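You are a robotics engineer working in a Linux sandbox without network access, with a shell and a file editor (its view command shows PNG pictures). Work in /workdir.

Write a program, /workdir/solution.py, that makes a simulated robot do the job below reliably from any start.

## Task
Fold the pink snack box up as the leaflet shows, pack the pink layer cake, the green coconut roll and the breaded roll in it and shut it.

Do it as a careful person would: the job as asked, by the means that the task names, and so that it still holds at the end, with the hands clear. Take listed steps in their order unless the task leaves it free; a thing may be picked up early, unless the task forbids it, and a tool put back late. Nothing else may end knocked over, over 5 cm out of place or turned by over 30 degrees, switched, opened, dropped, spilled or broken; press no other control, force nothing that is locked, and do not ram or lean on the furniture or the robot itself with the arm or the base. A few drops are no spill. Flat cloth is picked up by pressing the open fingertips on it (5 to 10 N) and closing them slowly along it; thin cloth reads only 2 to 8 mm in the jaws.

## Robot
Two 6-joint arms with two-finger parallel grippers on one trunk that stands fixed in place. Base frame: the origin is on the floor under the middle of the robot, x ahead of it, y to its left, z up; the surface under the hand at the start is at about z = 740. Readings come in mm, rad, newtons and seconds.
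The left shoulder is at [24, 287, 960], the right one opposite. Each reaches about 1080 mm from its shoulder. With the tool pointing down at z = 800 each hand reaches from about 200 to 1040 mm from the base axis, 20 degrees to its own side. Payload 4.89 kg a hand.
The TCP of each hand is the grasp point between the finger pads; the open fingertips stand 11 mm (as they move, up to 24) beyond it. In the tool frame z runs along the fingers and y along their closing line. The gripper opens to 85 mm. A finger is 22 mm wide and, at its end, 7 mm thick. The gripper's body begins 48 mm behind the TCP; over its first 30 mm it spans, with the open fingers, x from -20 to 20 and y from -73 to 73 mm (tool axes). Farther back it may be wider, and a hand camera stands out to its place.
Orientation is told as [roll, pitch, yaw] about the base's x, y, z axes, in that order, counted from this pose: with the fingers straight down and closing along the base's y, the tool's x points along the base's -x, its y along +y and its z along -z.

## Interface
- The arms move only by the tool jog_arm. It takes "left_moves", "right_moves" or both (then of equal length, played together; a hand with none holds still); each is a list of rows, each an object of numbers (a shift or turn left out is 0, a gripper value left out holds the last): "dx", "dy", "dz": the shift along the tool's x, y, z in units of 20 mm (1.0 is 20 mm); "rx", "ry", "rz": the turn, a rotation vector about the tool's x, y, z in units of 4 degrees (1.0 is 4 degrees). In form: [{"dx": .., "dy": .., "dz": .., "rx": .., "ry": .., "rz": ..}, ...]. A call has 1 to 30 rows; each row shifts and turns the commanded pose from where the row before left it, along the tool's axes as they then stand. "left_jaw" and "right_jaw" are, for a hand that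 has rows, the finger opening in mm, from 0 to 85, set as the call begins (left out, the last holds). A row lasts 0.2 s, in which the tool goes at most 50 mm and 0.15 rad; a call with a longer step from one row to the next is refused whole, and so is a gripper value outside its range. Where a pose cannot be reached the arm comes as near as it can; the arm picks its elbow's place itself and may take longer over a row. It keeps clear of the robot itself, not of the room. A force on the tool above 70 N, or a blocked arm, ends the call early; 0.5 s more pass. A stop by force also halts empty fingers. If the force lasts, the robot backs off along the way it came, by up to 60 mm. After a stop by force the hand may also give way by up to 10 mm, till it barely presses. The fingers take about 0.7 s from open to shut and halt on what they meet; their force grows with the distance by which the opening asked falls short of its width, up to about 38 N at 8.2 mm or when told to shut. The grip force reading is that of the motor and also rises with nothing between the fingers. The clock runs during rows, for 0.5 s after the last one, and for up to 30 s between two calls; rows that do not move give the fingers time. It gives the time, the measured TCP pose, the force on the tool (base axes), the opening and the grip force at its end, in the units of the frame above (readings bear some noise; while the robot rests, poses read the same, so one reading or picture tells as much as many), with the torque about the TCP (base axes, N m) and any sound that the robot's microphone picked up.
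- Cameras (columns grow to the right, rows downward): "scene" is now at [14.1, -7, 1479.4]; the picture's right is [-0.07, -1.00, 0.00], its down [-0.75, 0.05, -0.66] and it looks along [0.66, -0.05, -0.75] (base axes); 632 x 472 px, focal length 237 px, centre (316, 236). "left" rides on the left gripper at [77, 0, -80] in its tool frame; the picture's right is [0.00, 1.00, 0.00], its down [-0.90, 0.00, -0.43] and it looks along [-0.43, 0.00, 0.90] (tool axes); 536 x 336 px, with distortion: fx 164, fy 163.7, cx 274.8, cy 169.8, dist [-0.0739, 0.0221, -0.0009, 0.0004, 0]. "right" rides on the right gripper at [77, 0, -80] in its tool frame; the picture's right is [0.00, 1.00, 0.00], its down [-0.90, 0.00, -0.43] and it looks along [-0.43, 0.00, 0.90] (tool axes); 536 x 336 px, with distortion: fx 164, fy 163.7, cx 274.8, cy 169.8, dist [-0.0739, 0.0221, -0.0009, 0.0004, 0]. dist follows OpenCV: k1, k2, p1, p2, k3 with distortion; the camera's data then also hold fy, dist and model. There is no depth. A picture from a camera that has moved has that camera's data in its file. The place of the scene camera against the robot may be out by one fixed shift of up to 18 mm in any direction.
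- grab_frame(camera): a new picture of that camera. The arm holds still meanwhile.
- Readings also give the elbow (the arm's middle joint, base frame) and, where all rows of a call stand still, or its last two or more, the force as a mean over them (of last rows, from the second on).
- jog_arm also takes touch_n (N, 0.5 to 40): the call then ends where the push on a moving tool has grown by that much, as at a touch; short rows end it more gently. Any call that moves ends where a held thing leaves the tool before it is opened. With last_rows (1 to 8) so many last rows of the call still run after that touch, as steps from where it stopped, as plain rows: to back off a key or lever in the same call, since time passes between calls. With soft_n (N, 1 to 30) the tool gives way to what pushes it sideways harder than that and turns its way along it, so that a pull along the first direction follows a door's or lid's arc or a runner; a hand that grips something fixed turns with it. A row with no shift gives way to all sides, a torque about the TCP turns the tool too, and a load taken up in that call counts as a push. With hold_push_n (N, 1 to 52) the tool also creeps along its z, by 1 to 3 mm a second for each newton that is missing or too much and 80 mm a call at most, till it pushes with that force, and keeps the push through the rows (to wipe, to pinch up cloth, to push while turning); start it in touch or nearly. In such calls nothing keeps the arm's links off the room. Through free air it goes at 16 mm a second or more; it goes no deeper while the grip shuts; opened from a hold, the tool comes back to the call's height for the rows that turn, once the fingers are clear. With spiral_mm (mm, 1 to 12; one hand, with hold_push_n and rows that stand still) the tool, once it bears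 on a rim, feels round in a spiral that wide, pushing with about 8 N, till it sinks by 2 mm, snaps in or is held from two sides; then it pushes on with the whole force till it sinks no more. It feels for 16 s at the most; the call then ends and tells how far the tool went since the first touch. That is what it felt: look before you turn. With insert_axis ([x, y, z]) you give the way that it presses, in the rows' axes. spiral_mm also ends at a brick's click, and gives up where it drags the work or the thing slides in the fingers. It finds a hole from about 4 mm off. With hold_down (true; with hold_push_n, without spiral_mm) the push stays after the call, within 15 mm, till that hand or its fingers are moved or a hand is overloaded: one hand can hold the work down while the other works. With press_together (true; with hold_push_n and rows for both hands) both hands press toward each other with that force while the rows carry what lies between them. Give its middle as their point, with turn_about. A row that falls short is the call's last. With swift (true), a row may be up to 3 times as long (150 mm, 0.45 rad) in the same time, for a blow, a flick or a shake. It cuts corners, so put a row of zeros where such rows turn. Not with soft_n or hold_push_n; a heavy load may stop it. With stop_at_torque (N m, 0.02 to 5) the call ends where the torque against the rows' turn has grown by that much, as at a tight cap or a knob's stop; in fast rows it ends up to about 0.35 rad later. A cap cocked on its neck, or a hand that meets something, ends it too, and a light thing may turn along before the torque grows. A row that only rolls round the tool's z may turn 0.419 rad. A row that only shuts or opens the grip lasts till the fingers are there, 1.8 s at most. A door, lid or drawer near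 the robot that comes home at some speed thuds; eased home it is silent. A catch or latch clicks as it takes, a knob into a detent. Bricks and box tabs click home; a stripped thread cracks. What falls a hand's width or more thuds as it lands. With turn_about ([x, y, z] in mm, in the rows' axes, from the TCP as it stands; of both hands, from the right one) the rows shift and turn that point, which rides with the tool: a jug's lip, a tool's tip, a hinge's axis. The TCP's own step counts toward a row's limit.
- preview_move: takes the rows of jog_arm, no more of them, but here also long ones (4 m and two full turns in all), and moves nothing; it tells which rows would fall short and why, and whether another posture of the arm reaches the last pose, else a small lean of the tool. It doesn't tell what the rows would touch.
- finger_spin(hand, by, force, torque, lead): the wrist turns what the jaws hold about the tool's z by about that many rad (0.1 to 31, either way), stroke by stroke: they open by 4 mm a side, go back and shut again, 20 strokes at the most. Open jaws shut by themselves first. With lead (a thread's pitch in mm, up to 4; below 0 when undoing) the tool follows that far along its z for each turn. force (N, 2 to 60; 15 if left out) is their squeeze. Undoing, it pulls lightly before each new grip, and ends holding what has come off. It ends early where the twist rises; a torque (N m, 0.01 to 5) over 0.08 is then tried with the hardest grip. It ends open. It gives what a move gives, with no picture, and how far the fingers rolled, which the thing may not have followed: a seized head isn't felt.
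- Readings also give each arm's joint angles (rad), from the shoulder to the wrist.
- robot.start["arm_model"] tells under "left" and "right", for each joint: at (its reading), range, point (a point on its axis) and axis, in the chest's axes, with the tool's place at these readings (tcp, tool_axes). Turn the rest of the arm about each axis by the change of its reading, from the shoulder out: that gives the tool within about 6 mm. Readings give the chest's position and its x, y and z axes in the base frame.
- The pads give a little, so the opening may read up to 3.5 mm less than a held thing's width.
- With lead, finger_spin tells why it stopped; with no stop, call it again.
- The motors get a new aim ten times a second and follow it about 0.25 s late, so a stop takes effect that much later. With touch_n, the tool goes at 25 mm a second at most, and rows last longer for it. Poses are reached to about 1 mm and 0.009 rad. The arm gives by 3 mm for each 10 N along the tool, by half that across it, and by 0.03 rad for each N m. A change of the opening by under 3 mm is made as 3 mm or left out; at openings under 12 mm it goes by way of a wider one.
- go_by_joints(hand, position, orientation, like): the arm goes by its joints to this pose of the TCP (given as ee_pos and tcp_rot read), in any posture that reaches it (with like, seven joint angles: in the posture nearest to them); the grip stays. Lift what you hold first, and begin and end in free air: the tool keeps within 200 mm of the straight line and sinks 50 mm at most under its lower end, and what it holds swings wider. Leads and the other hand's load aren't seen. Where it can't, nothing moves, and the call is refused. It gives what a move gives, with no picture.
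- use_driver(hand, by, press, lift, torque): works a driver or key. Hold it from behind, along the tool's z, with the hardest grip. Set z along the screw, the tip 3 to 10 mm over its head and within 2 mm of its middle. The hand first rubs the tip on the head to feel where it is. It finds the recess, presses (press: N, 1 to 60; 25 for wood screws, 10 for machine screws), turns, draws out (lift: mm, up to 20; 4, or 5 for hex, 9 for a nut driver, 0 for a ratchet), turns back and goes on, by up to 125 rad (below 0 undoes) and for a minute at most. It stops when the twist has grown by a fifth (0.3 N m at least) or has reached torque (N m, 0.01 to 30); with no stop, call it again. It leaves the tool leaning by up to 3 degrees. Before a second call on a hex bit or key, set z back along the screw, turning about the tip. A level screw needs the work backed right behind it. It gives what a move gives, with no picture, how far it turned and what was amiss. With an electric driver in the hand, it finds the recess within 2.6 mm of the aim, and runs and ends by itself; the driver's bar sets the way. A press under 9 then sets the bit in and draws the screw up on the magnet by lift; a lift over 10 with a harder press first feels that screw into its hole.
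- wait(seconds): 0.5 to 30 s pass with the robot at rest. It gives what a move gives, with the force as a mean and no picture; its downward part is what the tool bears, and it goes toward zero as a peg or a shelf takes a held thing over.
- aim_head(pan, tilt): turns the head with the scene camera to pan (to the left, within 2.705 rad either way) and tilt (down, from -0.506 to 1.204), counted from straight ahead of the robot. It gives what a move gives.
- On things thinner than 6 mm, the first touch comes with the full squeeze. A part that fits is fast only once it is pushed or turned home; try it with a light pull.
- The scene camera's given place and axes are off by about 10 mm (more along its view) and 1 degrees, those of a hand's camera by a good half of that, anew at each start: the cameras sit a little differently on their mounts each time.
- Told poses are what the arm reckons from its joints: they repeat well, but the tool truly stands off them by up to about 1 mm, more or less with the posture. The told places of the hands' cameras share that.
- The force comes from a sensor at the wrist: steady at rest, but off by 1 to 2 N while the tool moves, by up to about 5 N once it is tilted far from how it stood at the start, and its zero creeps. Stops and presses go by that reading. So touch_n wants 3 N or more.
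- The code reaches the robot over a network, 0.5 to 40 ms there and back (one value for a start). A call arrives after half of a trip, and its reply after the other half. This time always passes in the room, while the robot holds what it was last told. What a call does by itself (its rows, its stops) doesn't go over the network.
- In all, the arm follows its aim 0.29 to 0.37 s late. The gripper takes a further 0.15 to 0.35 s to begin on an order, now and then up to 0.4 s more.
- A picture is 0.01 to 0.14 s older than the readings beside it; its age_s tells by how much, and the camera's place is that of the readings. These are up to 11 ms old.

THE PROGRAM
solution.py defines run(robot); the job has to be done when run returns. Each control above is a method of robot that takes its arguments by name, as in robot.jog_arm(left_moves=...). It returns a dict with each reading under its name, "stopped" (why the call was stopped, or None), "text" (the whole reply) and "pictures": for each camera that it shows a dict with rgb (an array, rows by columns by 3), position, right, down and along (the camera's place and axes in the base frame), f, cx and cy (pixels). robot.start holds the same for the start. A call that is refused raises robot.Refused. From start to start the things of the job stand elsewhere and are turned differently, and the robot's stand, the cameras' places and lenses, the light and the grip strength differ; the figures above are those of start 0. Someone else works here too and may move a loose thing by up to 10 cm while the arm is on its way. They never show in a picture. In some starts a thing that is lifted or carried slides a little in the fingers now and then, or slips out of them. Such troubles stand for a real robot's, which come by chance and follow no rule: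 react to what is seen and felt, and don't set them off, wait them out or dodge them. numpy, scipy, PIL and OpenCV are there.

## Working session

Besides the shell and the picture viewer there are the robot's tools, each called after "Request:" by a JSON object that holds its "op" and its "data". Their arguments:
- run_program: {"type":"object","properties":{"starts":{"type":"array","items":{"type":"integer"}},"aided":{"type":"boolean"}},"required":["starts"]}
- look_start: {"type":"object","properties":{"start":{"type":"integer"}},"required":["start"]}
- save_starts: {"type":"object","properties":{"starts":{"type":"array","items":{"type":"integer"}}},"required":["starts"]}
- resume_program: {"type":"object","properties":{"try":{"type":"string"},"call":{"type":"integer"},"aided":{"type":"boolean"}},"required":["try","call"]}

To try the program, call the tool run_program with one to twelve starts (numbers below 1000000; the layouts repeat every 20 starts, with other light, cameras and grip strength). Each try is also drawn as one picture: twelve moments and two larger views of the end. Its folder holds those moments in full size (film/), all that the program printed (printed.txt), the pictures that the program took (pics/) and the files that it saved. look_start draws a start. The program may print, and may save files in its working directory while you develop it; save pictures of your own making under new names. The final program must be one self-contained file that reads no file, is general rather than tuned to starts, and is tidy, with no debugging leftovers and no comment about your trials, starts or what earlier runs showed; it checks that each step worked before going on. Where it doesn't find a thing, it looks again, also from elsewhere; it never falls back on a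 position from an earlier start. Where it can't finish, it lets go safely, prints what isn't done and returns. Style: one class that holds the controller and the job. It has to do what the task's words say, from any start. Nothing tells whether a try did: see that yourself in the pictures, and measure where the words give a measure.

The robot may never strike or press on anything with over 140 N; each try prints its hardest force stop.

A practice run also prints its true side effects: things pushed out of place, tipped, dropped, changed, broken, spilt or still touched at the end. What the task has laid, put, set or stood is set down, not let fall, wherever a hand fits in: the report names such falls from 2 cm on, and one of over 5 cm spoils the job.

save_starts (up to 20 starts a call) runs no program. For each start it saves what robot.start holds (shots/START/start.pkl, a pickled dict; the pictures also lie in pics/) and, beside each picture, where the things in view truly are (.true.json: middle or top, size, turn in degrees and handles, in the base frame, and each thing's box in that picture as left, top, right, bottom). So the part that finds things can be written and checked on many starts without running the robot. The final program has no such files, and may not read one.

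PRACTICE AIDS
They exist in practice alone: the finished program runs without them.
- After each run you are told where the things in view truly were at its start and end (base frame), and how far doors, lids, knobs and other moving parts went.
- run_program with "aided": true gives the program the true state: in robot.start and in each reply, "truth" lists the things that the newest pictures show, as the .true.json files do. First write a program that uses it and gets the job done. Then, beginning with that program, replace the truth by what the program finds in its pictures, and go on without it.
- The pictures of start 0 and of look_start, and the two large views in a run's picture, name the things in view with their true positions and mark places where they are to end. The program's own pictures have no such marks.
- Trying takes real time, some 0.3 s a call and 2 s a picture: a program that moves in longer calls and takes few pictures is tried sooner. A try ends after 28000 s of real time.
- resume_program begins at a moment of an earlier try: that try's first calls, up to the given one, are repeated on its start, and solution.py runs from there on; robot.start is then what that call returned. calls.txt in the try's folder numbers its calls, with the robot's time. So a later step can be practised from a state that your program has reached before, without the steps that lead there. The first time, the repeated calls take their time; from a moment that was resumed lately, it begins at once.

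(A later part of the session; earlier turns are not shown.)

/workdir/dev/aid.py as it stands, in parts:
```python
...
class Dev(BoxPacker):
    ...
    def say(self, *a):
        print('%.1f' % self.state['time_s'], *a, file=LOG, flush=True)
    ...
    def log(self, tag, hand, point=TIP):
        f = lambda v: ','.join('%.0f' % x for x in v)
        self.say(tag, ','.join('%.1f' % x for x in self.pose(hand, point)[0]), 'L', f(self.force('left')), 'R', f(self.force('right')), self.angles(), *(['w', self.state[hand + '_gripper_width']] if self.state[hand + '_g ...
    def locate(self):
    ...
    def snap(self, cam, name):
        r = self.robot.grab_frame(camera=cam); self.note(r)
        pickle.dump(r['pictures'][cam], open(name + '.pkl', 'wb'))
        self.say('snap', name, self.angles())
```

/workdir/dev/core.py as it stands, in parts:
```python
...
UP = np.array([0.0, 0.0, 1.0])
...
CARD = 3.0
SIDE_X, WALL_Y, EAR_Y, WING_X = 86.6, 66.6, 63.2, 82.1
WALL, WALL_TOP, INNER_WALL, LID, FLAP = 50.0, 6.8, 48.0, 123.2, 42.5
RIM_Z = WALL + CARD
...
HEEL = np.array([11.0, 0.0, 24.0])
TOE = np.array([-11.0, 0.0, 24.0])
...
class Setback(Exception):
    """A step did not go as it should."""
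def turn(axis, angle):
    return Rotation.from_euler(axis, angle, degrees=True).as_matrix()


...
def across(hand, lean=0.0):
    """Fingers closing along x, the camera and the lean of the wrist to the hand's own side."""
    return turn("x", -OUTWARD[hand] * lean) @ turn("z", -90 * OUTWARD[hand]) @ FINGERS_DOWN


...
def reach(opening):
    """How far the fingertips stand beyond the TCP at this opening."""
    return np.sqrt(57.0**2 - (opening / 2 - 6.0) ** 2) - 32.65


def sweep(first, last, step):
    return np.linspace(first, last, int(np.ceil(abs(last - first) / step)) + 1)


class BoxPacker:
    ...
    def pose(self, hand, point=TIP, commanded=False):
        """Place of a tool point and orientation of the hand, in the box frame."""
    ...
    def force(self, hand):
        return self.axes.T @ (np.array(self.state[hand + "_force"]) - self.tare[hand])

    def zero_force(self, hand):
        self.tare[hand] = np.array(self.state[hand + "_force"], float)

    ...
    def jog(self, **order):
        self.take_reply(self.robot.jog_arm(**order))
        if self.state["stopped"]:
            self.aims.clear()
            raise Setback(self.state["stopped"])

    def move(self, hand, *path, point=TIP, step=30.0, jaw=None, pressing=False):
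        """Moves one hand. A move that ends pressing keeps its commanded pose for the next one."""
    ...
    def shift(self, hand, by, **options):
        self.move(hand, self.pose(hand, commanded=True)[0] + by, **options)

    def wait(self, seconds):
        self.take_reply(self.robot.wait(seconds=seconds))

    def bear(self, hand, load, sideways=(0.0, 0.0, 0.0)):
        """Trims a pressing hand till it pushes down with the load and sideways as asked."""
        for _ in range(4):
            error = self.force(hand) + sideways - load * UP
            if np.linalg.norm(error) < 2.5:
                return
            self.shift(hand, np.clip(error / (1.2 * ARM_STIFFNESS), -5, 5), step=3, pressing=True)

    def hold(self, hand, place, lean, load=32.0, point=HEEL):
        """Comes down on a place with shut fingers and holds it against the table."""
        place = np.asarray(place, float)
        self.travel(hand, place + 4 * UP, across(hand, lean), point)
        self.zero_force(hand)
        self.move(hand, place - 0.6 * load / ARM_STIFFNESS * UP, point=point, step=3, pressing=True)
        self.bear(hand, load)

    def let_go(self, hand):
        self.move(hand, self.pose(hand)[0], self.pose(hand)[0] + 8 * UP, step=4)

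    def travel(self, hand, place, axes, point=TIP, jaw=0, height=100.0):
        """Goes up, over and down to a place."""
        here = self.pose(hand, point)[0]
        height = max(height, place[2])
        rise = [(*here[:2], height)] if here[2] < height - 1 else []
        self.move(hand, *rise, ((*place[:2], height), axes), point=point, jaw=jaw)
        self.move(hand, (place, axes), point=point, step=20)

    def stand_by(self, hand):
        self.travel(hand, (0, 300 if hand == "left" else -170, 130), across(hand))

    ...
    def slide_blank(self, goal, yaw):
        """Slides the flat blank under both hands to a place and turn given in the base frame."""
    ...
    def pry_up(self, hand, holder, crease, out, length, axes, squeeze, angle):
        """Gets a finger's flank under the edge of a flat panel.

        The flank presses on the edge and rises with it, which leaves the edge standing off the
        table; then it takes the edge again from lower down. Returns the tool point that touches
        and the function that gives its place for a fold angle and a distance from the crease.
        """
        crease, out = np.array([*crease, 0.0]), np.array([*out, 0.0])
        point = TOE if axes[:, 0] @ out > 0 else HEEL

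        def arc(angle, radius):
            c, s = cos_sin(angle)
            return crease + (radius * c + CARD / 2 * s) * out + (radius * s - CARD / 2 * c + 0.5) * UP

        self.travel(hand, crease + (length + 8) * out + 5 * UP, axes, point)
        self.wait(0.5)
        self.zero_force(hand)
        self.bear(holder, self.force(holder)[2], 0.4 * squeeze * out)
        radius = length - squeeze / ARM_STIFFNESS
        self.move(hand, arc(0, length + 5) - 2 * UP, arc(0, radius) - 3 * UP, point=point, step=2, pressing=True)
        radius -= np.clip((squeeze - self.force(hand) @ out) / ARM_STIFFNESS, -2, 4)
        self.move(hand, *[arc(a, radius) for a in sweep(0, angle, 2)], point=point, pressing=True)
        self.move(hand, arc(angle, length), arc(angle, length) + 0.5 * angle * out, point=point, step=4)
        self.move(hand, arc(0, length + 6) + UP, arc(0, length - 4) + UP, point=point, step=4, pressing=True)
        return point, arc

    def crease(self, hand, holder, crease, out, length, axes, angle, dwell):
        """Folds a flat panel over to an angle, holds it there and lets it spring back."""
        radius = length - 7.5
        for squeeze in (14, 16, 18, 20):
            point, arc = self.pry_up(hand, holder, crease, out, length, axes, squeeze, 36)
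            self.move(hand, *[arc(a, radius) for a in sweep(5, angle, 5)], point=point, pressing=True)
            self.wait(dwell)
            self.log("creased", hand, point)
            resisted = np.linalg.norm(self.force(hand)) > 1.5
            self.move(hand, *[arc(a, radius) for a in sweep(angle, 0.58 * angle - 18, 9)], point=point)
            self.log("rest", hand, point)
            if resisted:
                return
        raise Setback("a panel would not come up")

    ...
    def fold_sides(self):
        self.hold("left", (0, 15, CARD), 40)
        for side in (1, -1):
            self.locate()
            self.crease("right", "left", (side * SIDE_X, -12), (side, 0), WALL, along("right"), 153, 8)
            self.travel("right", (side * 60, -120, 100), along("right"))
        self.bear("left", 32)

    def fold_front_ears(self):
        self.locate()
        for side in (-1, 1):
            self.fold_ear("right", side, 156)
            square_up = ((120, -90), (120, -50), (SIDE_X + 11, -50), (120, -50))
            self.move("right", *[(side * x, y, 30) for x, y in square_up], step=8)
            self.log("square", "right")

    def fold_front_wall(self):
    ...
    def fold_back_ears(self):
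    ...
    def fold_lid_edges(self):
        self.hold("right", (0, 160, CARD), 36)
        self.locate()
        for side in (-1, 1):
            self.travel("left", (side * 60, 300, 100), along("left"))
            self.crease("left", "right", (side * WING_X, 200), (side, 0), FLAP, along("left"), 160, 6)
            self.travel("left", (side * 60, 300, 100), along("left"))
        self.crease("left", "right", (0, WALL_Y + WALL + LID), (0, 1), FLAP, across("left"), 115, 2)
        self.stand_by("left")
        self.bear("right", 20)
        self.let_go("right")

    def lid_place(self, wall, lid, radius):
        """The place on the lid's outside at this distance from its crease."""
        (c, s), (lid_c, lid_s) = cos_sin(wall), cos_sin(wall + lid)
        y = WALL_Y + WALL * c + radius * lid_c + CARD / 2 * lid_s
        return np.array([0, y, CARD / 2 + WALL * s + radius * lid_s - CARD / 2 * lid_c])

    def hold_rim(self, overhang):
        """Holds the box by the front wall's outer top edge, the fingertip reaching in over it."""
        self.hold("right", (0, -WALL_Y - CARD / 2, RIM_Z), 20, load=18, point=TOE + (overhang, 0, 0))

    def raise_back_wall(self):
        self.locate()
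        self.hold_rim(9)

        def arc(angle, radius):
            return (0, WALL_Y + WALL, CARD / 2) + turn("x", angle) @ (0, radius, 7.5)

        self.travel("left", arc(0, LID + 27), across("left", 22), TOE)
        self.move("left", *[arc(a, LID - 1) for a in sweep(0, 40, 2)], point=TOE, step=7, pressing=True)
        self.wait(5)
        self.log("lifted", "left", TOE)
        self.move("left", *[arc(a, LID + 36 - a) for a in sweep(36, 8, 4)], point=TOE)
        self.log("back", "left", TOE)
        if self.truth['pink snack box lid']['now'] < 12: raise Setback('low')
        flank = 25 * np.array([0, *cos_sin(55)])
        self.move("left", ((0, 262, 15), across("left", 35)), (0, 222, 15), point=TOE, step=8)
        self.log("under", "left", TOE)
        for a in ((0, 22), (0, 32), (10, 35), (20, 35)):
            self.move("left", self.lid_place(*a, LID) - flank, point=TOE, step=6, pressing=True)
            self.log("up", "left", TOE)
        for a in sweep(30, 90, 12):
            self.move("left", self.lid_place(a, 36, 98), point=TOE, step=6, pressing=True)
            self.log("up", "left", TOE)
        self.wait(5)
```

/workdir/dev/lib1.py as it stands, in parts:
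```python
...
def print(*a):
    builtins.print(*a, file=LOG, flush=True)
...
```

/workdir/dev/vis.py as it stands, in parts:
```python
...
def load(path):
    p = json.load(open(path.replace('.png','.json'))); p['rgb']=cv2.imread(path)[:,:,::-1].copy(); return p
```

```bash
cd /workdir; dev/pr
```

```text
/workdir/runs/043_start0
453.4 lifted 0.5,207.2,87.8 L 0,5,2 R -1,-2,17 BW=3 LS=90 RS=89 LBE=95 RBE=95 LID=35 LW=95 RW=95 FL=96 (604,70,2)
455.8 back -0.7,265.8,30.6 L -1,0,0 R -1,-2,17 BW=-0 LID=15 FL=64
458.1 under 0.4,221.6,14.9 L 0,2,0 R -1,-2,17 
459.2 up -0.7,217,25.2 L -0,2,-1 R -1,-2,16 BW=2 LID=19
460.7 up -0.6,207.7,44.9 L 1,2,-1 R -1,-2,16 BW=6 LID=24
462.6 up 0.1,189.8,76.1 L -1,1,-1 R -1,-4,16 BW=11 LID=30 (604,70,1)
464.3 up 0.1,170.9,98.2 L -1,2,-1 R -1,-5,17 BW=15 LID=36
466.0 up -0.4,150.9,115.4 L 0,3,-0 R -1,-4,17 BW=24 LID=39 (605,70,1)
467.8 up -0.5,125.7,130.4 L -1,3,-1 R -1,-4,16 BW=35 LID=41
469.5 up -0.5,97.1,139.9 L -1,2,-1 R -0,-4,16 BW=48
471.2 up -0.7,67.6,143.5 L -1,2,-0 R 0,-3,16 BW=62 LID=40
472.9 up -0.4,38.4,140.6 L -0,2,-0 R 0,-2,16 BW=75 LID=39 (605,71,1)
474.6 up -1.1,10.2,131.1 L -0,2,1 R 0,-1,17 BW=89 LID=37
482.1 back -1,49.2,143.1 L -0,1,-0 R 0,-1,16 BW=78 LID=29
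484.0 back 0.8,96.4,142.4 L 1,1,0 R 0,-1,16 BW=62 LID=25
485.9 back 0.2,134.9,130.9 L -0,1,-1 R 0,-2,16 BW=48 LID=21
487.4 back 0.2,158.1,115.9 L 0,0,-0 R -0,-1,17 BW=46 LID=20
492.2 snap a FW=89 WT=91
492.2 snap s 
```

```bash
cd /workdir; cat >> dev/core.py <<'EOF'

    def shut_lid(self):
        self.locate()
        self.hold_rim(12.5)
        self.travel("left", self.lid_place(32, 14, 98) + (0, 50, 0), across("left", 35), TOE, height=130)
        swing = ((38, 18), (50, 23), (62, 28), (74, 33), (86, 38), (86, 48), (86, 59))
        self.move("left", *[self.lid_place(*a, 98) for a in swing], point=TOE, step=7, pressing=True)
        self.log("swung", "left", TOE)
        for lid in (66, 72, 76, 80, 86, 94, 97):
            self.move("left", self.lid_place(86, lid, 76), point=HEEL, step=3, pressing=True)
            self.log("shut", "left", HEEL)
        self.let_go("right")
        self.log("free", "left", HEEL)
        self.hold_rim(4)
        for n in range(4):
            self.shift("left", (0, -2.5, 0), step=2, pressing=True)
            self.log("fwd", "left", HEEL)
        self.bear("left", 15)
        self.log("press", "left", HEEL)
        self.wait(6)
        self.let_go("left")
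        self.stand_by("left")
        self.wait(3)
        self.log("end", "left", HEEL)
EOF
dev/mk <<'EOF'
def run(robot):
    b = Dev(robot); b.locate()
    try:
        b.shut_lid()
        b.let_go('right'); b.stand_by('right'); b.snap('right', 'a'); b.snap('left', 's')
    except Setback as e: b.say('SETBACK', e)
EOF
tail -3 runs/043*/calls.txt
```

```text
206 492.2 s jog_arm
207 492.2 s grab_frame
208 492.2 s grab_frame
```

Request:
{"op": "resume_program", "data": {"try": "043_start0", "call": 206, "aided": true}}

```text
start 0: the program ran to its end; ended at 556 s after 40 calls; force stops 0; side effects: none; picture: runs/044_start0/film.png
truly, at the start (base frame, mm): pink snack box middle [639.0, 79.0, 741.0], turned 4.0 degrees; pink layer cake middle [565.0, -247.0, 754.0], turned -90.0 degrees; pink snack box inside top [639.0, 81.0, 743.0], turned 4.0 degrees; green coconut roll middle [640.0, -241.0, 755.0], turned -86.0 degrees; breaded roll middle [715.0, -236.0, 755.0], turned -82.0 degrees; pink snack box back wall middle [632.0, 171.0, 741.0], turned to -0.0 degrees (shut 90.0, open 0.0); pink snack box left side middle [528.0, 71.0, 741.0], turned to -0.0 degrees (shut 90.0, open 0.0); pink snack box left back ear middle [521.0, 162.0, 741.0], turned to 0.0 degrees (shut 90.0, open 0.0); pink snack box right side middle [751.0, 87.0, 741.0], turned to -0.0 degrees (shut 90.0, open 0.0); pink snack box right back ear middle [744.0, 178.0, 741.0], turned to 0.0 degrees (shut 90.0, open 0.0); pink snack box lid middle [626.0, 257.0, 741.0], turned to -0.0 degrees (shut 90.0, open 0.0); pink snack box front wall middle [646.0, -12.0, 741.0], turned to -0.0 degrees (shut 90.0, open 0.0); pink snack box wall top middle [648.0, -41.0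, 741.0], turned to -0.0 degrees (shut 90.0, open 0.0); pink snack box left lid wing middle [525.0, 252.0, 741.0], turned to 0.0 degrees (shut 90.0, open 0.0); pink snack box right lid wing middle [726.0, 267.0, 741.0], turned to 0.0 degrees (shut 90.0, open 0.0); pink snack box left front ear middle [535.0, -21.0, 741.0], turned to -0.0 degrees (shut 90.0, open 0.0)
truly, at the end (base frame, mm): pink snack box middle [605.0, 85.0, 742.0], turned 1.0 degrees; pink layer cake middle [565.0, -247.0, 754.0], turned -90.0 degrees; pink snack box inside top [605.0, 86.0, 743.0], turned 1.0 degrees; green coconut roll middle [640.0, -241.0, 755.0], turned -86.0 degrees; breaded roll middle [715.0, -236.0, 755.0], turned -82.0 degrees; pink snack box wall top middle [607.0, 21.0, 791.0], turned to 91.6 degrees (shut 90.0, open 0.0); pink snack box front wall middle [607.0, 18.0, 767.0], turned to 89.4 degrees (shut 90.0, open 0.0); pink snack box lid middle [603.0, 170.0, 840.0], turned to 52.2 degrees (shut 90.0, open 0.0); steel cake dish middle [640.0, -241.0, 744.0], turned -86.0 degrees; pink snack box lid flap middle [604.0, 149.0, 920.0], turned to 6.8 degrees (shut 90.0, open 0.0); pink snack box left side middle [519.0, 83.0, 767.0], turned to 89.7 degrees (shut 90.0, open 0.0); pink snack box right side middle [692.0, 87.0, 767.0], turned to 89.5 degrees (shut 90.0, open 0.0); pink snack box left lid wing middle [523.0, 149.0, 839.0], turned to 94.0 degrees (shut 90.0, open 0.0); pink snack box right lid wing middle [684.0, 153.0, 839.0], turned to 94.6 degrees (shut 90.0, open 0.0); pink snack box back wall middle [603.0, 167.0, 761.0], turned to 50.5 degrees (shut 90.0, open 0.0); pink snack box right back ear middle [662.0, 150.0, 767.0], turned to 89.4 degrees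 (shut 90.0, open 0.0)
truly, parts that move: pink snack box back wall turns from 90 (shut) to 0 (open) degrees: -0 at the start, -0.2 to 91.5 on the way, 50.5 at the end; pink snack box left side turns from 90 (shut) to 0 (open) degrees: -0 at the start, -0 to 89.7 on the way, 89.7 at the end; pink snack box left back ear turns from 90 (shut) to 0 (open) degrees: 0 at the start, 0 to 115.3 on the way, 89.8 at the end; pink snack box right side turns from 90 (shut) to 0 (open) degrees: -0 at the start, -0 to 89.5 on the way, 89.5 at the end; pink snack box right back ear turns from 90 (shut) to 0 (open) degrees: 0 at the start, 0 to 115.3 on the way, 89.4 at the end; pink snack box lid turns from 90 (shut) to 0 (open) degrees: -0 at the start, -0 to 93 on the way, 52.2 at the end; pink snack box front wall turns from 90 (shut) to 0 (open) degrees: -0 at the start, -0 to 89.4 on the way, 89.4 at the end; pink snack box wall top turns from 90 (shut) to 0 (open) degrees: -0 at the start, -0 to 91.6 on the way, 91.6 at the end
```

```bash
cd /workdir; dev/pr; dev/mont
```

```text
/workdir/runs/044_start0
510.6 swung -0.4,-8.5,109.7 L 1,2,1 R -1,-0,17 BW=91 LS=90 RS=89 LBE=95 RBE=95 LID=52 LW=95 RW=95 FL=63 (605,71,2)
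512.1 shut -0.2,7.4,93.6 L -5,11,12 R -1,-7,14 LID=54 FL=59 (605,71,1)
513.4 shut -0,6.9,90.9 L -8,20,22 R 1,-16,11 BW=89 LID=59 FL=51
514.5 shut -0.1,8.1,86.0 L -8,27,22 R 1,-24,9 BW=84 LBE=92 RBE=91 LID=68 FL=37
515.6 shut -0.1,6.3,82.5 L -8,28,26 R 1,-33,8 LBE=89 RBE=89 LID=70 FL=28
516.9 shut 0.3,-4.8,64.7 L -0,1,3 R 0,-1,-1 BW=90 LID=82 LW=94 RW=95 FL=-42 (604,82,1)
518.5 shut 0.5,-6,54.3 L 0,2,3 R -0,-2,-1 LID=89 FL=-55
519.6 shut 0.3,-5.9,51.7 L -1,2,7 R 1,-1,0 LID=91 FL=-56
520.9 free 0.3,-5.8,51.2 L -1,2,6 R -0,-1,0 FL=-59
530.0 fwd 0.8,-7.6,58.3 L -0,3,22 R 0,-2,16 BW=90 LBE=90 RBE=90 LID=86 FL=35 (605,82,1)
531.1 fwd 0.9,-7.8,58.3 L -1,9,21 R 1,-3,16 LBE=94 RBE=94
532.2 fwd 1.1,-8.4,58.0 L -4,14,22 R 1,-3,15 BW=91 LBE=108 RBE=107 LID=85 FL=36
533.4 fwd 1.6,-10.8,58.2 L -1,15,22 R 1,-3,14 LBE=113 RBE=112 FL=35
535.4 press 1.5,-10.7,58.1 L -1,-1,15 R 1,-2,14 FL=35
551.4 end -0.2,311.1,129.9 L -1,-0,1 R 0,-1,14 LBE=115 RBE=115 FL=39
555.9 snap a BW=50 LBE=90 LID=52 FW=89 WT=92 FL=7 (605,85,1)
555.9 snap s 
```

```bash
cd /workdir; sed -i 's/across("left"), 115, 2)/across("left"), 150, 6)/' dev/core.py
cat > dev/run_a.py <<'EOF'
def run(robot):
    b = Dev(robot); b.locate()
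    dx = b.truth['leaflet']['centre'][0] - 924 if 'leaflet' in b.truth else 0
    dy = b.truth['leaflet']['centre'][1] - 40 if 'leaflet' in b.truth else 0
    try:
        b.slide_blank((595 + dx, 70 + dy), 0); b.locate(); b.stand_by('right')
        b.fold_sides(); b.fold_front_ears(); b.fold_front_wall(); b.fold_back_ears(); b.fold_lid_edges()
        b.raise_back_wall()
        b.move("left", *[b.lid_place(*a, 98) for a in ((75, 34), (60, 28), (48, 22), (36, 16))], point=TOE, step=8); b.log("back", "left", TOE)
        b.let_go('right'); b.stand_by('right'); b.say('calls', b.calls)
        b.shut_lid()
        b.let_go('right'); b.stand_by('right'); b.snap('right', 'a'); b.snap('left', 's')
    except Setback as e: b.say('SETBACK', e)
EOF
dev/mk < dev/run_a.py
```

```text
(no output)
```

Request:
{"op": "run_program", "data": {"starts": [1], "aided": true}}

```text
start 1: the program ran to its end; ended at 471 s after 188 calls; force stops 0; side effects: kue box roll is still touched; picture: runs/045_start1/film.png
truly, at the start (base frame, mm): pink snack box middle [669.0, 57.0, 741.0], turned 9.0 degrees; pink layer cake middle [567.0, -208.0, 754.0], turned -92.0 degrees; pink snack box inside top [669.0, 58.0, 743.0], turned 9.0 degrees; green coconut roll middle [642.0, -206.0, 755.0], turned -88.0 degrees; breaded roll middle [717.0, -204.0, 755.0], turned -84.0 degrees; pink snack box left back ear middle [544.0, 129.0, 741.0], turned to 0.0 degrees (shut 90.0, open 0.0); pink snack box left side middle [559.0, 39.0, 741.0], turned to -0.0 degrees (shut 90.0, open 0.0); pink snack box back wall middle [654.0, 147.0, 741.0], turned to -0.0 degrees (shut 90.0, open 0.0); pink snack box left lid wing middle [541.0, 219.0, 741.0], turned to 0.0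 degrees (shut 90.0, open 0.0); steel cake dish middle [642.0, -206.0, 744.0], turned -88.0 degrees; pink snack box left front ear middle [573.0, -52.0, 741.0], turned to -0.0 degrees (shut 90.0, open 0.0); pink snack box lid middle [640.0, 233.0, 741.0], turned to -0.0 degrees (shut 90.0, open 0.0); pink snack box front wall middle [683.0, -34.0, 741.0], turned to -0.0 degrees (shut 90.0, open 0.0); pink snack box wall top middle [688.0, -62.0, 741.0], turned to -0.0 degrees (shut 90.0, open 0.0); pink snack box right back ear middle [764.0, 164.0, 741.0], turned to 0.0 degrees (shut 90.0, open 0.0); square bamboo tray middle [638.0, -480.0, 751.0], turned -90.0 degrees
truly, at the end (base frame, mm): pink snack box middle [609.0, 66.0, 742.0], turned 3.0 degrees; pink layer cake middle [567.0, -208.0, 754.0], turned -92.0 degrees; pink snack box inside top [609.0, 68.0, 743.0], turned 3.0 degrees; green coconut roll middle [642.0, -206.0, 755.0], turned -88.0 degrees; breaded roll middle [717.0, -204.0, 755.0], turned -84.0 degrees; pink snack box wall top middle [613.0, 3.0, 791.0], turned to 93.3 degrees (shut 90.0, open 0.0); pink snack box front wall middle [613.0, 0.0, 767.0], turned to 89.5 degrees (shut 90.0, open 0.0); pink snack box inner wall middle [613.0, 7.0, 766.0], turned to 85.9 degrees (shut 90.0, open 0.0); pink snack box lid flap middle [594.0, 306.0, 762.0], turned to 87.5 degrees (shut 90.0, open 0.0); pink snack box left front ear middle [556.0, 0.0, 767.0], turned to 89.6 degrees (shut 90.0, open 0.0); pink snack box right front ear middle [670.0, 6.0, 767.0], turned to 89.6 degrees (shut 90.0, open 0.0); pink snack box lid middle [598.0, 244.0, 742.0], turned to 0.0 degrees (shut 90.0, open 0.0); pink snack box left side middle [523.0, 61.0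, 767.0], turned to 90.0 degrees (shut 90.0, open 0.0); pink snack box right side middle [695.0, 72.0, 767.0], turned to 89.8 degrees (shut 90.0, open 0.0); pink snack box left lid wing middle [518.0, 242.0, 760.0], turned to 94.5 degrees (shut 90.0, open 0.0); pink snack box right lid wing middle [678.0, 252.0, 760.0], turned to 94.7 degrees (shut 90.0, open 0.0)
truly, parts that move: pink snack box left back ear turns from 90 (shut) to 0 (open) degrees: 0 at the start, -38.3 to 162.6 on the way, 95.3 at the end; pink snack box left side turns from 90 (shut) to 0 (open) degrees: -0 at the start, -0 to 149.1 on the way, 90 at the end; pink snack box back wall turns from 90 (shut) to 0 (open) degrees: -0 at the start, -0.1 to -0 on the way, -0.1 at the end; pink snack box left lid wing turns from 90 (shut) to 0 (open) degrees: 0 at the start, 0 to 159.9 on the way, 94.5 at the end; pink snack box left front ear turns from 90 (shut) to 0 (open) degrees: -0 at the start, -38.3 to 153.7 on the way, 89.6 at the end; pink snack box lid turns from 90 (shut) to 0 (open) degrees: -0 at the start, -0 to -0 on the way, 0 at the end; pink snack box front wall turns from 90 (shut) to 0 (open) degrees: -0 at the start, -0 to 90.5 on the way, 89.5 at the end; pink snack box wall top turns from 90 (shut) to 0 (open) degrees: -0 at the start, -1.2 to 97.9 on the way, 93.3 at the end
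```

```bash
cd /workdir; dev/pr | grep -v ' up '; dev/mont
```

```text
/workdir/runs/045_start1
72.1 creased 53.4,-11.6,24.9 L -5,-0,33 R 7,-0,7 RS=147 RBE=-29 RFE=-29 (609,67,3)
75.0 rest 102.2,-11.7,39.1 L -5,-0,33 R 1,0,-0 RS=87 RBE=-13 RFE=-13
115.0 creased -50.9,-12.3,24.1 L 6,2,32 R -6,-2,6 LS=149 LBE=-38 LFE=-38
117.8 rest -101.7,-12.5,40.6 L 6,2,33 R -0,0,-0 LS=88 LBE=-19 LFE=-19
140.9 earrest -55,-85.8,12.0 L 1,0,33 R -0,0,0 LS=83 LFE=90
145.6 square -119.2,-50.5,30.5 L 1,1,34 R 1,-1,0 LS=89
164.5 earrest 55.3,-85.3,11.7 L 1,1,34 R -0,0,-0 RS=86 RFE=91
169.2 square 119.6,-49.8,29.4 L 1,1,34 R -0,0,0 RS=87
203.9 raised 0.9,-67.6,42.7 L 0,6,34 R 0,-3,1 FW=90 WT=20 IW=2
208.8 over 1,-33.2,83.7 L 0,6,34 R -2,-3,2 WT=40 IW=9
210.5 dip-20 1.3,-26.4,71.1 L 0,6,34 R -1,-1,3 WT=56 IW=12
212.0 dip-4 1.5,-22.8,61.0 L 0,5,34 R -0,1,4 RS=88 WT=70
215.3 dip-3 1.1,-21.3,59.7 L 1,6,34 R -1,-2,2 RFE=91 WT=75 IW=9
216.6 dip5 1,-21.8,54.2 L 0,5,34 R -1,1,3 RFE=90 FW=89 WT=82 IW=9
218.1 dip15 0.9,-22.7,46.4 L 0,5,34 R -1,1,3 LS=89 RS=89 WT=91
220.0 dip30 1.1,-24.6,37.3 L 1,5,34 R -1,-0,5 LS=90 RS=90 WT=98 IW=16
222.5 dip50 1.3,-30.3,20.9 L 0,5,34 R 1,2,4 FW=90 IW=39
224.4 dip62 0.9,-37.3,13.0 L 1,5,34 R -1,2,3 IW=53
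227.2 in 0.9,-43.6,10.9 L -1,-7,38 R 0,9,2 FW=89 WT=97 IW=62
228.7 in 0.8,-48.5,11.2 L -1,-8,38 R 0,18,2 WT=83 IW=82
230.2 in 1,-55.1,11.6 L -2,-8,38 R 1,15,-3 FW=89 WT=71 IW=104
231.9 in -0.4,-59.3,16.4 L -2,-8,39 R 2,18,-10 IW=109 (609,66,3)
234.0 TEXT ['heard: click, click']
234.0 in 0.3,-59.6,14.1 L -0,-9,37 R -5,14,16 WT=82 IW=99
247.7 seated 0.2,-61.2,52.4 L 2,1,30 R 1,-1,41 FW=90 WT=93 IW=86
283.3 earrest -53.6,84,10.7 L -2,1,-1 R -0,0,19 LBE=95 FW=90 (609,67,3)
301.8 earrest 53.7,84.1,11.9 L -2,0,-2 R -1,0,19 RBE=94
353.5 creased -49.9,199.7,14.4 L -1,1,2 R 4,-0,31 LW=160
356.4 rest -92.2,200.1,34.0 L 1,1,-0 R 4,-1,31 LW=94
396.1 creased 50.1,199.9,14.3 L 0,-0,2 R -4,-1,30 RW=160
399.0 rest 92.6,199.6,33.6 L 1,-0,1 R -4,-1,31 RW=95
435.9 creased 0.5,210.8,20.3 L -0,1,3 R -1,-5,30 FL=149
438.6 rest 0.7,254,32.9 L -1,-1,1 R -0,-5,30 FL=88
468.2 lifted -0,204.8,85.7 L 1,-0,1 R -1,-0,17 (609,66,3)
470.5 back 0.1,264.3,29.8 L 1,0,1 R -1,-0,17 
470.5 SETBACK lowTraceback (most recent call last):
  File "/workdir/dev/mont", line 9, in <module>
    cv2.imwrite('/workdir/v/a.png', np.vstack([np.hstack(ims[i:i + k]) for i in range(0, len(ims), k)])[:, :, ::-1])
                                    ~~~~~~~~~^^^^^^^^^^^^^^^^^^^^^^^^^^^^^^^^^^^^^^^^^^^^^^^^^^^^^^^^^^
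    return _nx.concatenate(arrs, 0, dtype=dtype, casting=casting)
           ~~~~~~~~~~~~~~~^^^^^^^^^^^^^^^^^^^^^^^^^^^^^^^^^^^^^^^
ValueError: need at least one array to concatenate
```

```bash
cd /workdir; python3 - <<'EOF'
s=open('dev/core.py').read()
s=s.replace('''        self.move(hand, arc(0, length + 6) + UP, arc(0, length - 4) + UP, point=point, step=4, pressing=True)
        return point, arc''','''        return point, arc''')
s=s.replace('''        self.move(hand, arc(angle, length), arc(angle, length) + 0.5 * angle * out, point=point, step=4)
''','''        self.wait(2)
        clear = arc(0, length + 9) + UP
        self.move(hand, arc(angle, length), (*clear[:2], arc(angle, length)[2]), clear, point=point, step=5)
''')
s=s.replace('''self.move(hand, *[arc(a, radius) for a in sweep(5, angle, 5)], point=point, pressing=True)''','''self.move(hand, *[arc(a, radius) for a in sweep(2, angle, 5)], point=point, step=4, pressing=True)''')
a=s.index('        def arc(angle, radius):\n            return (0, WALL_Y + WALL'); b=s.index('        self.log("back", "left", TOE)')
s=s[:a]+'''        self.pry_up("left", "right", (0, WALL_Y + WALL), (0, 1), LID + CARD / 2, across("left"), 11, 42)
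'''+s[b:]
s=s.replace("        if self.truth['pink snack box lid']['now'] < 12: raise Setback('low')\n","        if self.truth['pink snack box lid']['now'] < 8: raise Setback('low')\n")
s=s.replace('20, load=18, point=TOE','20, load=22, point=TOE')
open('dev/core.py','w').write(s)
EOF
grep -E ' 4[45][0-9]\.' runs/045*/calls.txt | tr '\n' ';'
dev/mk <<'EOF'
def run(robot):
    b = Dev(robot); b.locate()
    try:
        b.raise_back_wall()
        b.move("left", *[b.lid_place(*a, 98) for a in ((75, 34), (60, 28), (48, 22), (36, 16))], point=TOE, step=8); b.log("back", "left", TOE)
        b.let_go('right'); b.stand_by('right'); b.say('calls', b.calls)
        b.shut_lid()
        b.let_go('right'); b.stand_by('right'); b.snap('right', 'a'); b.snap('left', 's')
    except Setback as e: b.say('SETBACK', e)
EOF
sed -n '176,182p' runs/045*/all.txt | sed 's/  */ /g; s/\[ /[/g'
```

```text
173 440.5 s jog_arm;174 441.5 s jog_arm;175 442.6 s jog_arm;176 443.5 s jog_arm;177 444.4 s jog_arm;178 446.1 s jog_arm;179 449.2 s jog_arm;180 450.5 s jog_arm;181 451.8 s jog_arm;182 452.9 s jog_arm;183 453.8 s jog_arm;184 455.3 s jog_arm;185 457.0 s jog_arm;176 443.5 l [-0.1 300.1 129.8] e[0. 0. 0.] f[-0.4 -0.1 0.8] r [-0.7 168.9 9.3] e[1.4 0.9 11.1] f[0.9 0.3 22.3]
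177 444.4 l [-0.1 300.1 129.8] e[0. 0. 0.] f[-0.7 -0.2 0.4] r [-0.7 168.9 9.3] e[1.1 0.8 10.3] f[1.1 0.6 20.4]
178 446.1 l [0.2 300.2 129.5] e[0. 0. 0.] f[-0.8 0. 0.5] r [-1.2 169.4 16.9] e[-0.4 0.5 -0.4] f[0.2 0.2 -1. ]
179 449.2 l [1.3 300.1 129.5] e[0. 0. 0.] f[-0.8 0.2 0.5] r [-0. -70.4 99.5] e[-0. -0.5 0.2] f[-0.4 -0.3 0.2]
180 450.5 l [1.2 300.2 129.5] e[0. 0. 0.] f[-1.1 0.2 0.1] r [0. -70.1 56.2] e[0. -0.1 -0.1] f[-0. -0.1 0.4]
181 451.8 l [1. 300.2 129.6] e[0. 0. 0.] f[-1. -0.1 0.5] r [0.2 -69.8 51.6] e[0.2 0.2 3.8] f[-2.6 -0.9 9.1]
182 452.9 l [0.9 300.2 129.7] e[0. 0. 0.] f[-0.5 0.2 0.7] r [0.2 -69.7 51.5] e[1.1 0.6 6.8] f[-1.3 -1.3 15.4]
```

Request:
{"op": "resume_program", "data": {"try": "045_start1", "call": 178, "aided": true}}

```text
start 1: the program ran to its end; ended at 576 s after 71 calls; force stops 0; side effects: none; picture: runs/046_start1/film.png
truly, at the start (base frame, mm): pink snack box middle [669.0, 57.0, 741.0], turned 9.0 degrees; pink layer cake middle [567.0, -208.0, 754.0], turned -92.0 degrees; pink snack box inside top [669.0, 58.0, 743.0], turned 9.0 degrees; green coconut roll middle [642.0, -206.0, 755.0], turned -88.0 degrees; breaded roll middle [717.0, -204.0, 755.0], turned -84.0 degrees; pink snack box left back ear middle [544.0, 129.0, 741.0], turned to 0.0 degrees (shut 90.0, open 0.0); pink snack box left side middle [559.0, 39.0, 741.0], turned to -0.0 degrees (shut 90.0, open 0.0); pink snack box back wall middle [654.0, 147.0, 741.0], turned to -0.0 degrees (shut 90.0, open 0.0); pink snack box left lid wing middle [541.0, 219.0, 741.0], turned to 0.0 degrees (shut 90.0, open 0.0); steel cake dish middle [642.0, -206.0, 744.0], turned -88.0 degrees; pink snack box left front ear middle [573.0,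 -52.0, 741.0], turned to -0.0 degrees (shut 90.0, open 0.0); pink snack box lid middle [640.0, 233.0, 741.0], turned to -0.0 degrees (shut 90.0, open 0.0); pink snack box front wall middle [683.0, -34.0, 741.0], turned to -0.0 degrees (shut 90.0, open 0.0); pink snack box wall top middle [688.0, -62.0, 741.0], turned to -0.0 degrees (shut 90.0, open 0.0); pink snack box right back ear middle [764.0, 164.0, 741.0], turned to 0.0 degrees (shut 90.0, open 0.0); square bamboo tray middle [638.0, -480.0, 751.0], turned -90.0 degrees
truly, at the end (base frame, mm): pink snack box middle [609.0, 68.0, 742.0], turned 4.0 degrees; pink layer cake middle [567.0, -208.0, 754.0], turned -92.0 degrees; pink snack box inside top [609.0, 69.0, 743.0], turned 4.0 degrees; green coconut roll middle [642.0, -206.0, 755.0], turned -88.0 degrees; breaded roll middle [717.0, -204.0, 755.0], turned -84.0 degrees; pink snack box wall top middle [613.0, 4.0, 791.0], turned to 93.2 degrees (shut 90.0, open 0.0); pink snack box front wall middle [613.0, 1.0, 767.0], turned to 89.4 degrees (shut 90.0, open 0.0); steel cake dish middle [642.0, -206.0, 744.0], turned -88.0 degrees; pink snack box lid flap middle [607.0, 106.0, 892.0], turned to 87.9 degrees (shut 90.0, open 0.0); pink snack box lid middle [604.0, 145.0, 839.0], turned to 56.5 degrees (shut 90.0, open 0.0); pink snack box left side middle [523.0, 62.0, 767.0], turned to 90.0 degrees (shut 90.0, open 0.0); pink snack box right side middle [696.0, 73.0, 767.0], turned to 89.8 degrees (shut 90.0, open 0.0); pink snack box left lid wing middle [525.0, 122.0, 836.0], turned to 94.4 degrees (shut 90.0, open 0.0); pink snack box right lid wing middle [686.0, 132.0, 836.0], turned to 94.5 degrees (shut 90.0, open 0.0); pink snack box back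 wall middle [604.0, 150.0, 761.0], turned to 52.2 degrees (shut 90.0, open 0.0); leaflet middle [924.0, 40.0, 873.0], turned -90.0 degrees
truly, parts that move: pink snack box left back ear turns from 90 (shut) to 0 (open) degrees: 0 at the start, -38.3 to 162.6 on the way, 89.2 at the end; pink snack box left side turns from 90 (shut) to 0 (open) degrees: -0 at the start, -0 to 149.1 on the way, 90 at the end; pink snack box back wall turns from 90 (shut) to 0 (open) degrees: -0 at the start, -0.1 to 90.7 on the way, 52.2 at the end; pink snack box left lid wing turns from 90 (shut) to 0 (open) degrees: 0 at the start, 0 to 159.9 on the way, 94.4 at the end; pink snack box left front ear turns from 90 (shut) to 0 (open) degrees: -0 at the start, -38.3 to 153.7 on the way, 89.6 at the end; pink snack box lid turns from 90 (shut) to 0 (open) degrees: -0 at the start, -0 to 92.6 on the way, 56.5 at the end; pink snack box front wall turns from 90 (shut) to 0 (open) degrees: -0 at the start, -0 to 90.5 on the way, 89.4 at the end; pink snack box wall top turns from 90 (shut) to 0 (open) degrees: -0 at the start, -1.2 to 97.9 on the way, 93.2 at the end
```

```bash
cd /workdir; dev/pr | grep -v ' up '; dev/mont
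```

```text
/workdir/runs/046_start1
477.8 back -0.4,249.8,-0.1 L -0,-0,2 R -2,-4,20 LS=90 RS=90 LFE=90 RFE=90 LID=18 FW=90 WT=93 IW=86 LW=94 RW=95 FL=88 (609,67,4)
480.5 under -0.1,222.1,14.9 L 2,0,1 R -1,-4,20 
508.0 back 0.4,169.3,106.9 L 1,-0,0 R -1,-3,20 LID=24
512.7 calls 32
530.6 swung 1.7,-8.8,108.4 L 3,1,1 R -1,-1,20 BW=91 RBE=94 LID=53 FW=90 (609,68,4)
532.1 shut 1.4,4.5,88.4 L 0,1,4 R -0,-1,20 LID=59
533.5 shut 1.3,1.4,82.5 L 0,2,4 R -1,-1,20 LID=64 FL=99
534.5 shut 1.5,-1.5,75.9 L 0,1,3 R -1,-1,20 LID=70 FL=103
535.7 shut 1.5,-2.3,71.6 L 0,0,3 R -0,-1,20 LID=74
537.0 shut 1.3,-3.8,63.8 L -0,2,5 R -1,-1,20 LID=80 FL=104
538.5 shut 1.4,-3.2,57.3 L -3,5,14 R -0,-1,19 BW=89 LID=87 FL=109
539.7 shut 1.5,-5.6,49.3 L 2,-1,2 R -1,-1,21 BW=91 LID=92 FL=88
541.4 free 1.5,-5.6,49.1 L 1,-1,3 R -0,-1,-0 
549.5 fwd 1.5,-7.7,48.9 L 1,0,3 R 0,-1,22 
550.6 fwd 1.4,-10,48.7 L 1,1,3 R 0,-1,22 
551.8 fwd 1.2,-13,49.1 L 2,1,2 R -0,-1,22 
552.9 fwd 1.4,-15.2,49.3 L 1,1,2 R -0,-1,22 
554.9 press 1.4,-15.2,48.1 L -0,0,15 R 1,-1,22 
570.9 end 0.2,310.1,130.3 L 0,-0,-0 R 0,-1,22 LBE=89 RBE=89 LID=56
575.6 snap a 
575.6 snap s 
```

```bash
cd /workdir; python3 - <<'EOF'
s=open('dev/core.py').read()
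a=s.index('    def shut_lid')
s=s[:a]+'''    def shut_lid(self):
        self.locate()
        self.hold("right", (0, -WALL_Y - CARD / 2, RIM_Z), 35, load=15, point=TOE + (9, 0, 0))
        self.travel("left", self.lid_place(32, 14, 60) + (0, 90, 0), across("left", 35), TOE, height=130)
        swing = ((38, 18, 60), (50, 23, 60), (62, 28, 55), (74, 33, 50), (88, 38, 50), (88, 48, 50), (88, 57, 50))
        self.move("left", *[self.lid_place(*a) for a in swing], point=TOE, step=5, pressing=True)
        self.log("swung", "left", TOE)
        self.move("right", self.pose("right")[0], self.pose("right")[0] + (0, -10, 5), step=4)
        self.move("right", (0, -105, 58), ((0, -105, 56), across("right")), point=TOE, step=10)
        self.log("free", "left", TOE)
        self.move("left", self.lid_place(88, 72, 28), point=HEEL, step=3, pressing=True)
        self.log("low", "left", HEEL)
        for y in (-80, -70, -62, -53):
            self.move("right", (0, y, 56), point=TOE, step=3, pressing=True)
            self.log("push", "right", TOE)
        self.move("right", (0, -53, 49), point=TOE, step=3, pressing=True)
        for lid in (80, 88, 96):
            self.move("left", self.lid_place(85, lid, 28), point=HEEL, step=2, pressing=True)
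            self.log("shut", "left", HEEL)
        self.move("right", (0, -53, 55), (0, -80, 56), point=TOE, step=3)
        self.log("free", "left", HEEL)
        self.bear("left", 25)
        self.log("press", "left", HEEL)
        self.wait(6)
        self.let_go("left")
        self.log("off", "left", HEEL)
        self.stand_by("left")
        for n in range(3):
            self.wait(20)
            self.log("end", "left", HEEL)
'''
open('dev/core.py','w').write(s)
EOF
dev/mk <<'EOF'
def run(robot):
    b = Dev(robot); b.locate()
    try:
        b.shut_lid()
        b.stand_by('right'); b.snap('right', 'a'); b.snap('left', 's')
    except Setback as e: b.say('SETBACK', e)
EOF
```

```text
(no output)
```

Request:
{"op": "resume_program", "data": {"try": "043_start0", "call": 206, "aided": true}}

```text
start 0: the program ran to its end; ended at 616 s after 37 calls; force stops 0; side effects: none; picture: runs/047_start0/film.png
truly, at the start (base frame, mm): pink snack box middle [639.0, 79.0, 741.0], turned 4.0 degrees; pink layer cake middle [565.0, -247.0, 754.0], turned -90.0 degrees; pink snack box inside top [639.0, 81.0, 743.0], turned 4.0 degrees; green coconut roll middle [640.0, -241.0, 755.0], turned -86.0 degrees; breaded roll middle [715.0, -236.0, 755.0], turned -82.0 degrees; pink snack box back wall middle [632.0, 171.0, 741.0], turned to -0.0 degrees (shut 90.0, open 0.0); pink snack box left side middle [528.0, 71.0, 741.0], turned to -0.0 degrees (shut 90.0, open 0.0); pink snack box left back ear middle [521.0, 162.0, 741.0], turned to 0.0 degrees (shut 90.0, open 0.0); pink snack box right side middle [751.0, 87.0, 741.0], turned to -0.0 degrees (shut 90.0, open 0.0); pink snack box right back ear middle [744.0, 178.0, 741.0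], turned to 0.0 degrees (shut 90.0, open 0.0); pink snack box lid middle [626.0, 257.0, 741.0], turned to -0.0 degrees (shut 90.0, open 0.0); pink snack box front wall middle [646.0, -12.0, 741.0], turned to -0.0 degrees (shut 90.0, open 0.0); pink snack box wall top middle [648.0, -41.0, 741.0], turned to -0.0 degrees (shut 90.0, open 0.0); pink snack box left lid wing middle [525.0, 252.0, 741.0], turned to 0.0 degrees (shut 90.0, open 0.0); pink snack box right lid wing middle [726.0, 267.0, 741.0], turned to 0.0 degrees (shut 90.0, open 0.0); pink snack box left front ear middle [535.0, -21.0, 741.0], turned to -0.0 degrees (shut 90.0, open 0.0)
truly, at the end (base frame, mm): pink layer cake middle [565.0, -247.0, 754.0], turned -90.0 degrees; green coconut roll middle [640.0, -241.0, 755.0], turned -86.0 degrees; breaded roll middle [715.0, -236.0, 755.0], turned -82.0 degrees; pink snack box wall top middle [606.0, 6.0, 791.0], turned to 90.9 degrees (shut 90.0, open 0.0); pink snack box front wall middle [607.0, 3.0, 767.0], turned to 89.4 degrees (shut 90.0, open 0.0); pink snack box inner wall middle [606.0, 10.0, 767.0], turned to 88.3 degrees (shut 90.0, open 0.0); pink snack box lid middle [605.0, 77.0, 788.0], turned to 95.1 degrees (shut 90.0, open 0.0); steel cake dish middle [640.0, -241.0, 744.0], turned -86.0 degrees; pink snack box right side middle [691.0, 72.0, 767.0], turned to 90.0 degrees (shut 90.0, open 0.0); pink snack box left side middle [518.0, 68.0, 767.0], turned to 90.0 degrees (shut 90.0, open 0.0); pink snack box back wall middle [603.0, 137.0, 767.0], turned to 87.9 degrees (shut 90.0, open 0.0); leaflet middle [924.0, 40.0, 873.0], turned -90.0 degrees; square bamboo tray middle [638.0, -480.0, 751.0], turned -90.0 degrees; carrier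 handle middle [880.0, -370.0, 748.0], turned -90.0 degrees
truly, parts that move: pink snack box back wall turns from 90 (shut) to 0 (open) degrees: -0 at the start, -0 to 90.7 on the way, 87.9 at the end; pink snack box left side turns from 90 (shut) to 0 (open) degrees: -0 at the start, -0 to 90 on the way, 90 at the end; pink snack box left back ear turns from 90 (shut) to 0 (open) degrees: 0 at the start, 0 to 95 on the way, 92.2 at the end; pink snack box right side turns from 90 (shut) to 0 (open) degrees: -0 at the start, -0 to 90 on the way, 90 at the end; pink snack box right back ear turns from 90 (shut) to 0 (open) degrees: 0 at the start, 0 to 0 on the way, 0 at the end; pink snack box lid turns from 90 (shut) to 0 (open) degrees: -0 at the start, -0 to 95.1 on the way, 95.1 at the end; pink snack box front wall turns from 90 (shut) to 0 (open) degrees: -0 at the start, -0 to 89.5 on the way, 89.4 at the end; pink snack box wall top turns from 90 (shut) to 0 (open) degrees: -0 at the start, -0 to 90.9 on the way, 90.9 at the end
```

```bash
cd /workdir; dev/pr; dev/mont
```

```text
/workdir/runs/047_start0
513.9 swung -0.4,28.9,81.4 L -1,3,2 R 0,-2,11 BW=91 LS=90 RS=89 LBE=95 LID=52 FW=90 WT=91 LW=95 RW=95 FL=63 (604,71,1)
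518.1 free -0,29,81.1 L 1,2,1 R -2,-0,-1 (605,70,1)
519.4 low 0.2,43.9,63.5 L -1,2,5 R -2,-0,-1 LID=62
522.0 push -0.3,-79.8,56.4 L -0,2,5 R -1,-0,-1 LID=63 (605,69,1)
523.5 push -0.8,-70.1,56.7 L -1,4,7 R -2,-2,-1 LID=59 FL=79
524.8 push -0.5,-62.2,56.1 L -2,5,9 R -2,-2,-1 LID=57 FL=91
526.1 push -0.6,-52.8,56.8 L -2,6,10 R -1,-3,-1 LID=56 FL=104
528.5 shut 0.3,45.1,64.2 L -3,3,13 R -3,-2,4 BW=90 LID=61 FL=106
529.6 shut 0.3,44.6,60.3 L -2,2,11 R -3,-2,4 LID=71 FL=108
530.8 shut 0.4,44.9,58.8 L -1,4,17 R -2,-2,4 BW=88 LID=75 FL=107
534.1 free 0.1,44.1,53.4 L 1,2,4 R -2,1,-1 LID=90 FL=89
538.2 press 0.4,43.8,51.4 L 0,-0,24 R -1,1,-1 LBE=94 LID=95 FL=85
547.5 off -0.8,44.4,59.4 L 0,0,-1 R -2,1,-1 LBE=92 (605,70,1)
572.1 end 0.3,311.2,129.5 L -1,0,0 R -2,1,-1 
592.6 end 0.3,311.2,129.5 L -1,0,0 R -1,1,-2 
613.2 end 0.3,311.2,129.5 L -1,0,0 R -2,1,-1 
616.0 snap a 
616.0 snap s IW=88
```

View /workdir/v/a.png

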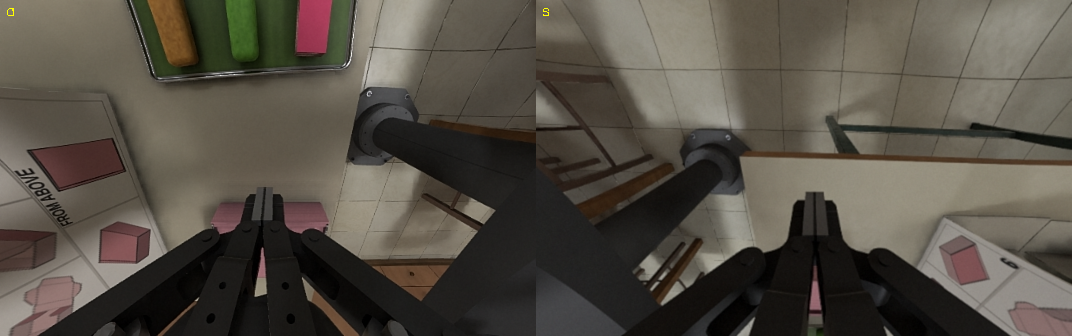

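```bash
cd /workdir; python3 - <<'EOF'
import json,glob,collections
S=collections.defaultdict(set)
for f in glob.glob('shots/*/**/*.true.json',recursive=True):
    t=json.load(open(f)); t=t['things'] if isinstance(t,dict) else t
    for x in t:
        if any(k in x['name'] for k in ('cake','roll')): S[x['name']].add(tuple(x['size']))
print(dict(S))
EOF
dev/mk <<'EOF'
def run(robot):
    b = Dev(robot); b.locate()
    for n, w in (('pink layer cake', 32), ('green coconut roll', 30), ('breaded roll', 32)):
        t = b.truth[n]; p = b.axes.T @ (np.array(t['centre']) - b.origin)
        yaw = t['yaw'] + 90 - np.degrees(np.arctan2(b.axes[1, 0], b.axes[0, 0]))
        pt = np.array([0, 0, reach(31)])
        b.travel('right', (p[0], p[1], 8), turn('z', yaw) @ across('right'), pt, jaw=55)
        b.wait(1); b.zero_force('right')
        for j in (w + 2, w, w - 1, w - 2):
            b.jog(right_moves=[{}] * 2, right_jaw=w + 8)
            b.jog(right_moves=[{}] * 5, right_jaw=j)
            b.say(n, j, b.state['right_gripper_width'], b.state['right_finger_force'], b.force('right'))
            if b.state['right_finger_force'] > 3: break
        b.shift('right', (0, 0, 15), step=3); b.wait(3)
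        b.say('lifted', b.truth[n]['centre'], b.state['right_gripper_width'], b.state['right_finger_force'], b.force('right'))
        b.snap('right', n[0])
        b.shift('right', (0, 0, -15), step=3)
        b.jog(right_moves=[{}] * 3, right_jaw=50)
    b.stand_by('right')
EOF
```

```text
{'pink layer cake': {(66.0, 32.0, 21.0)}, 'green coconut roll': {(72.0, 30.0, 22.0)}, 'breaded roll': {(70.0, 32.0, 22.0)}, 'steel cake dish': {(100.0, 250.0, 8.0)}}
```

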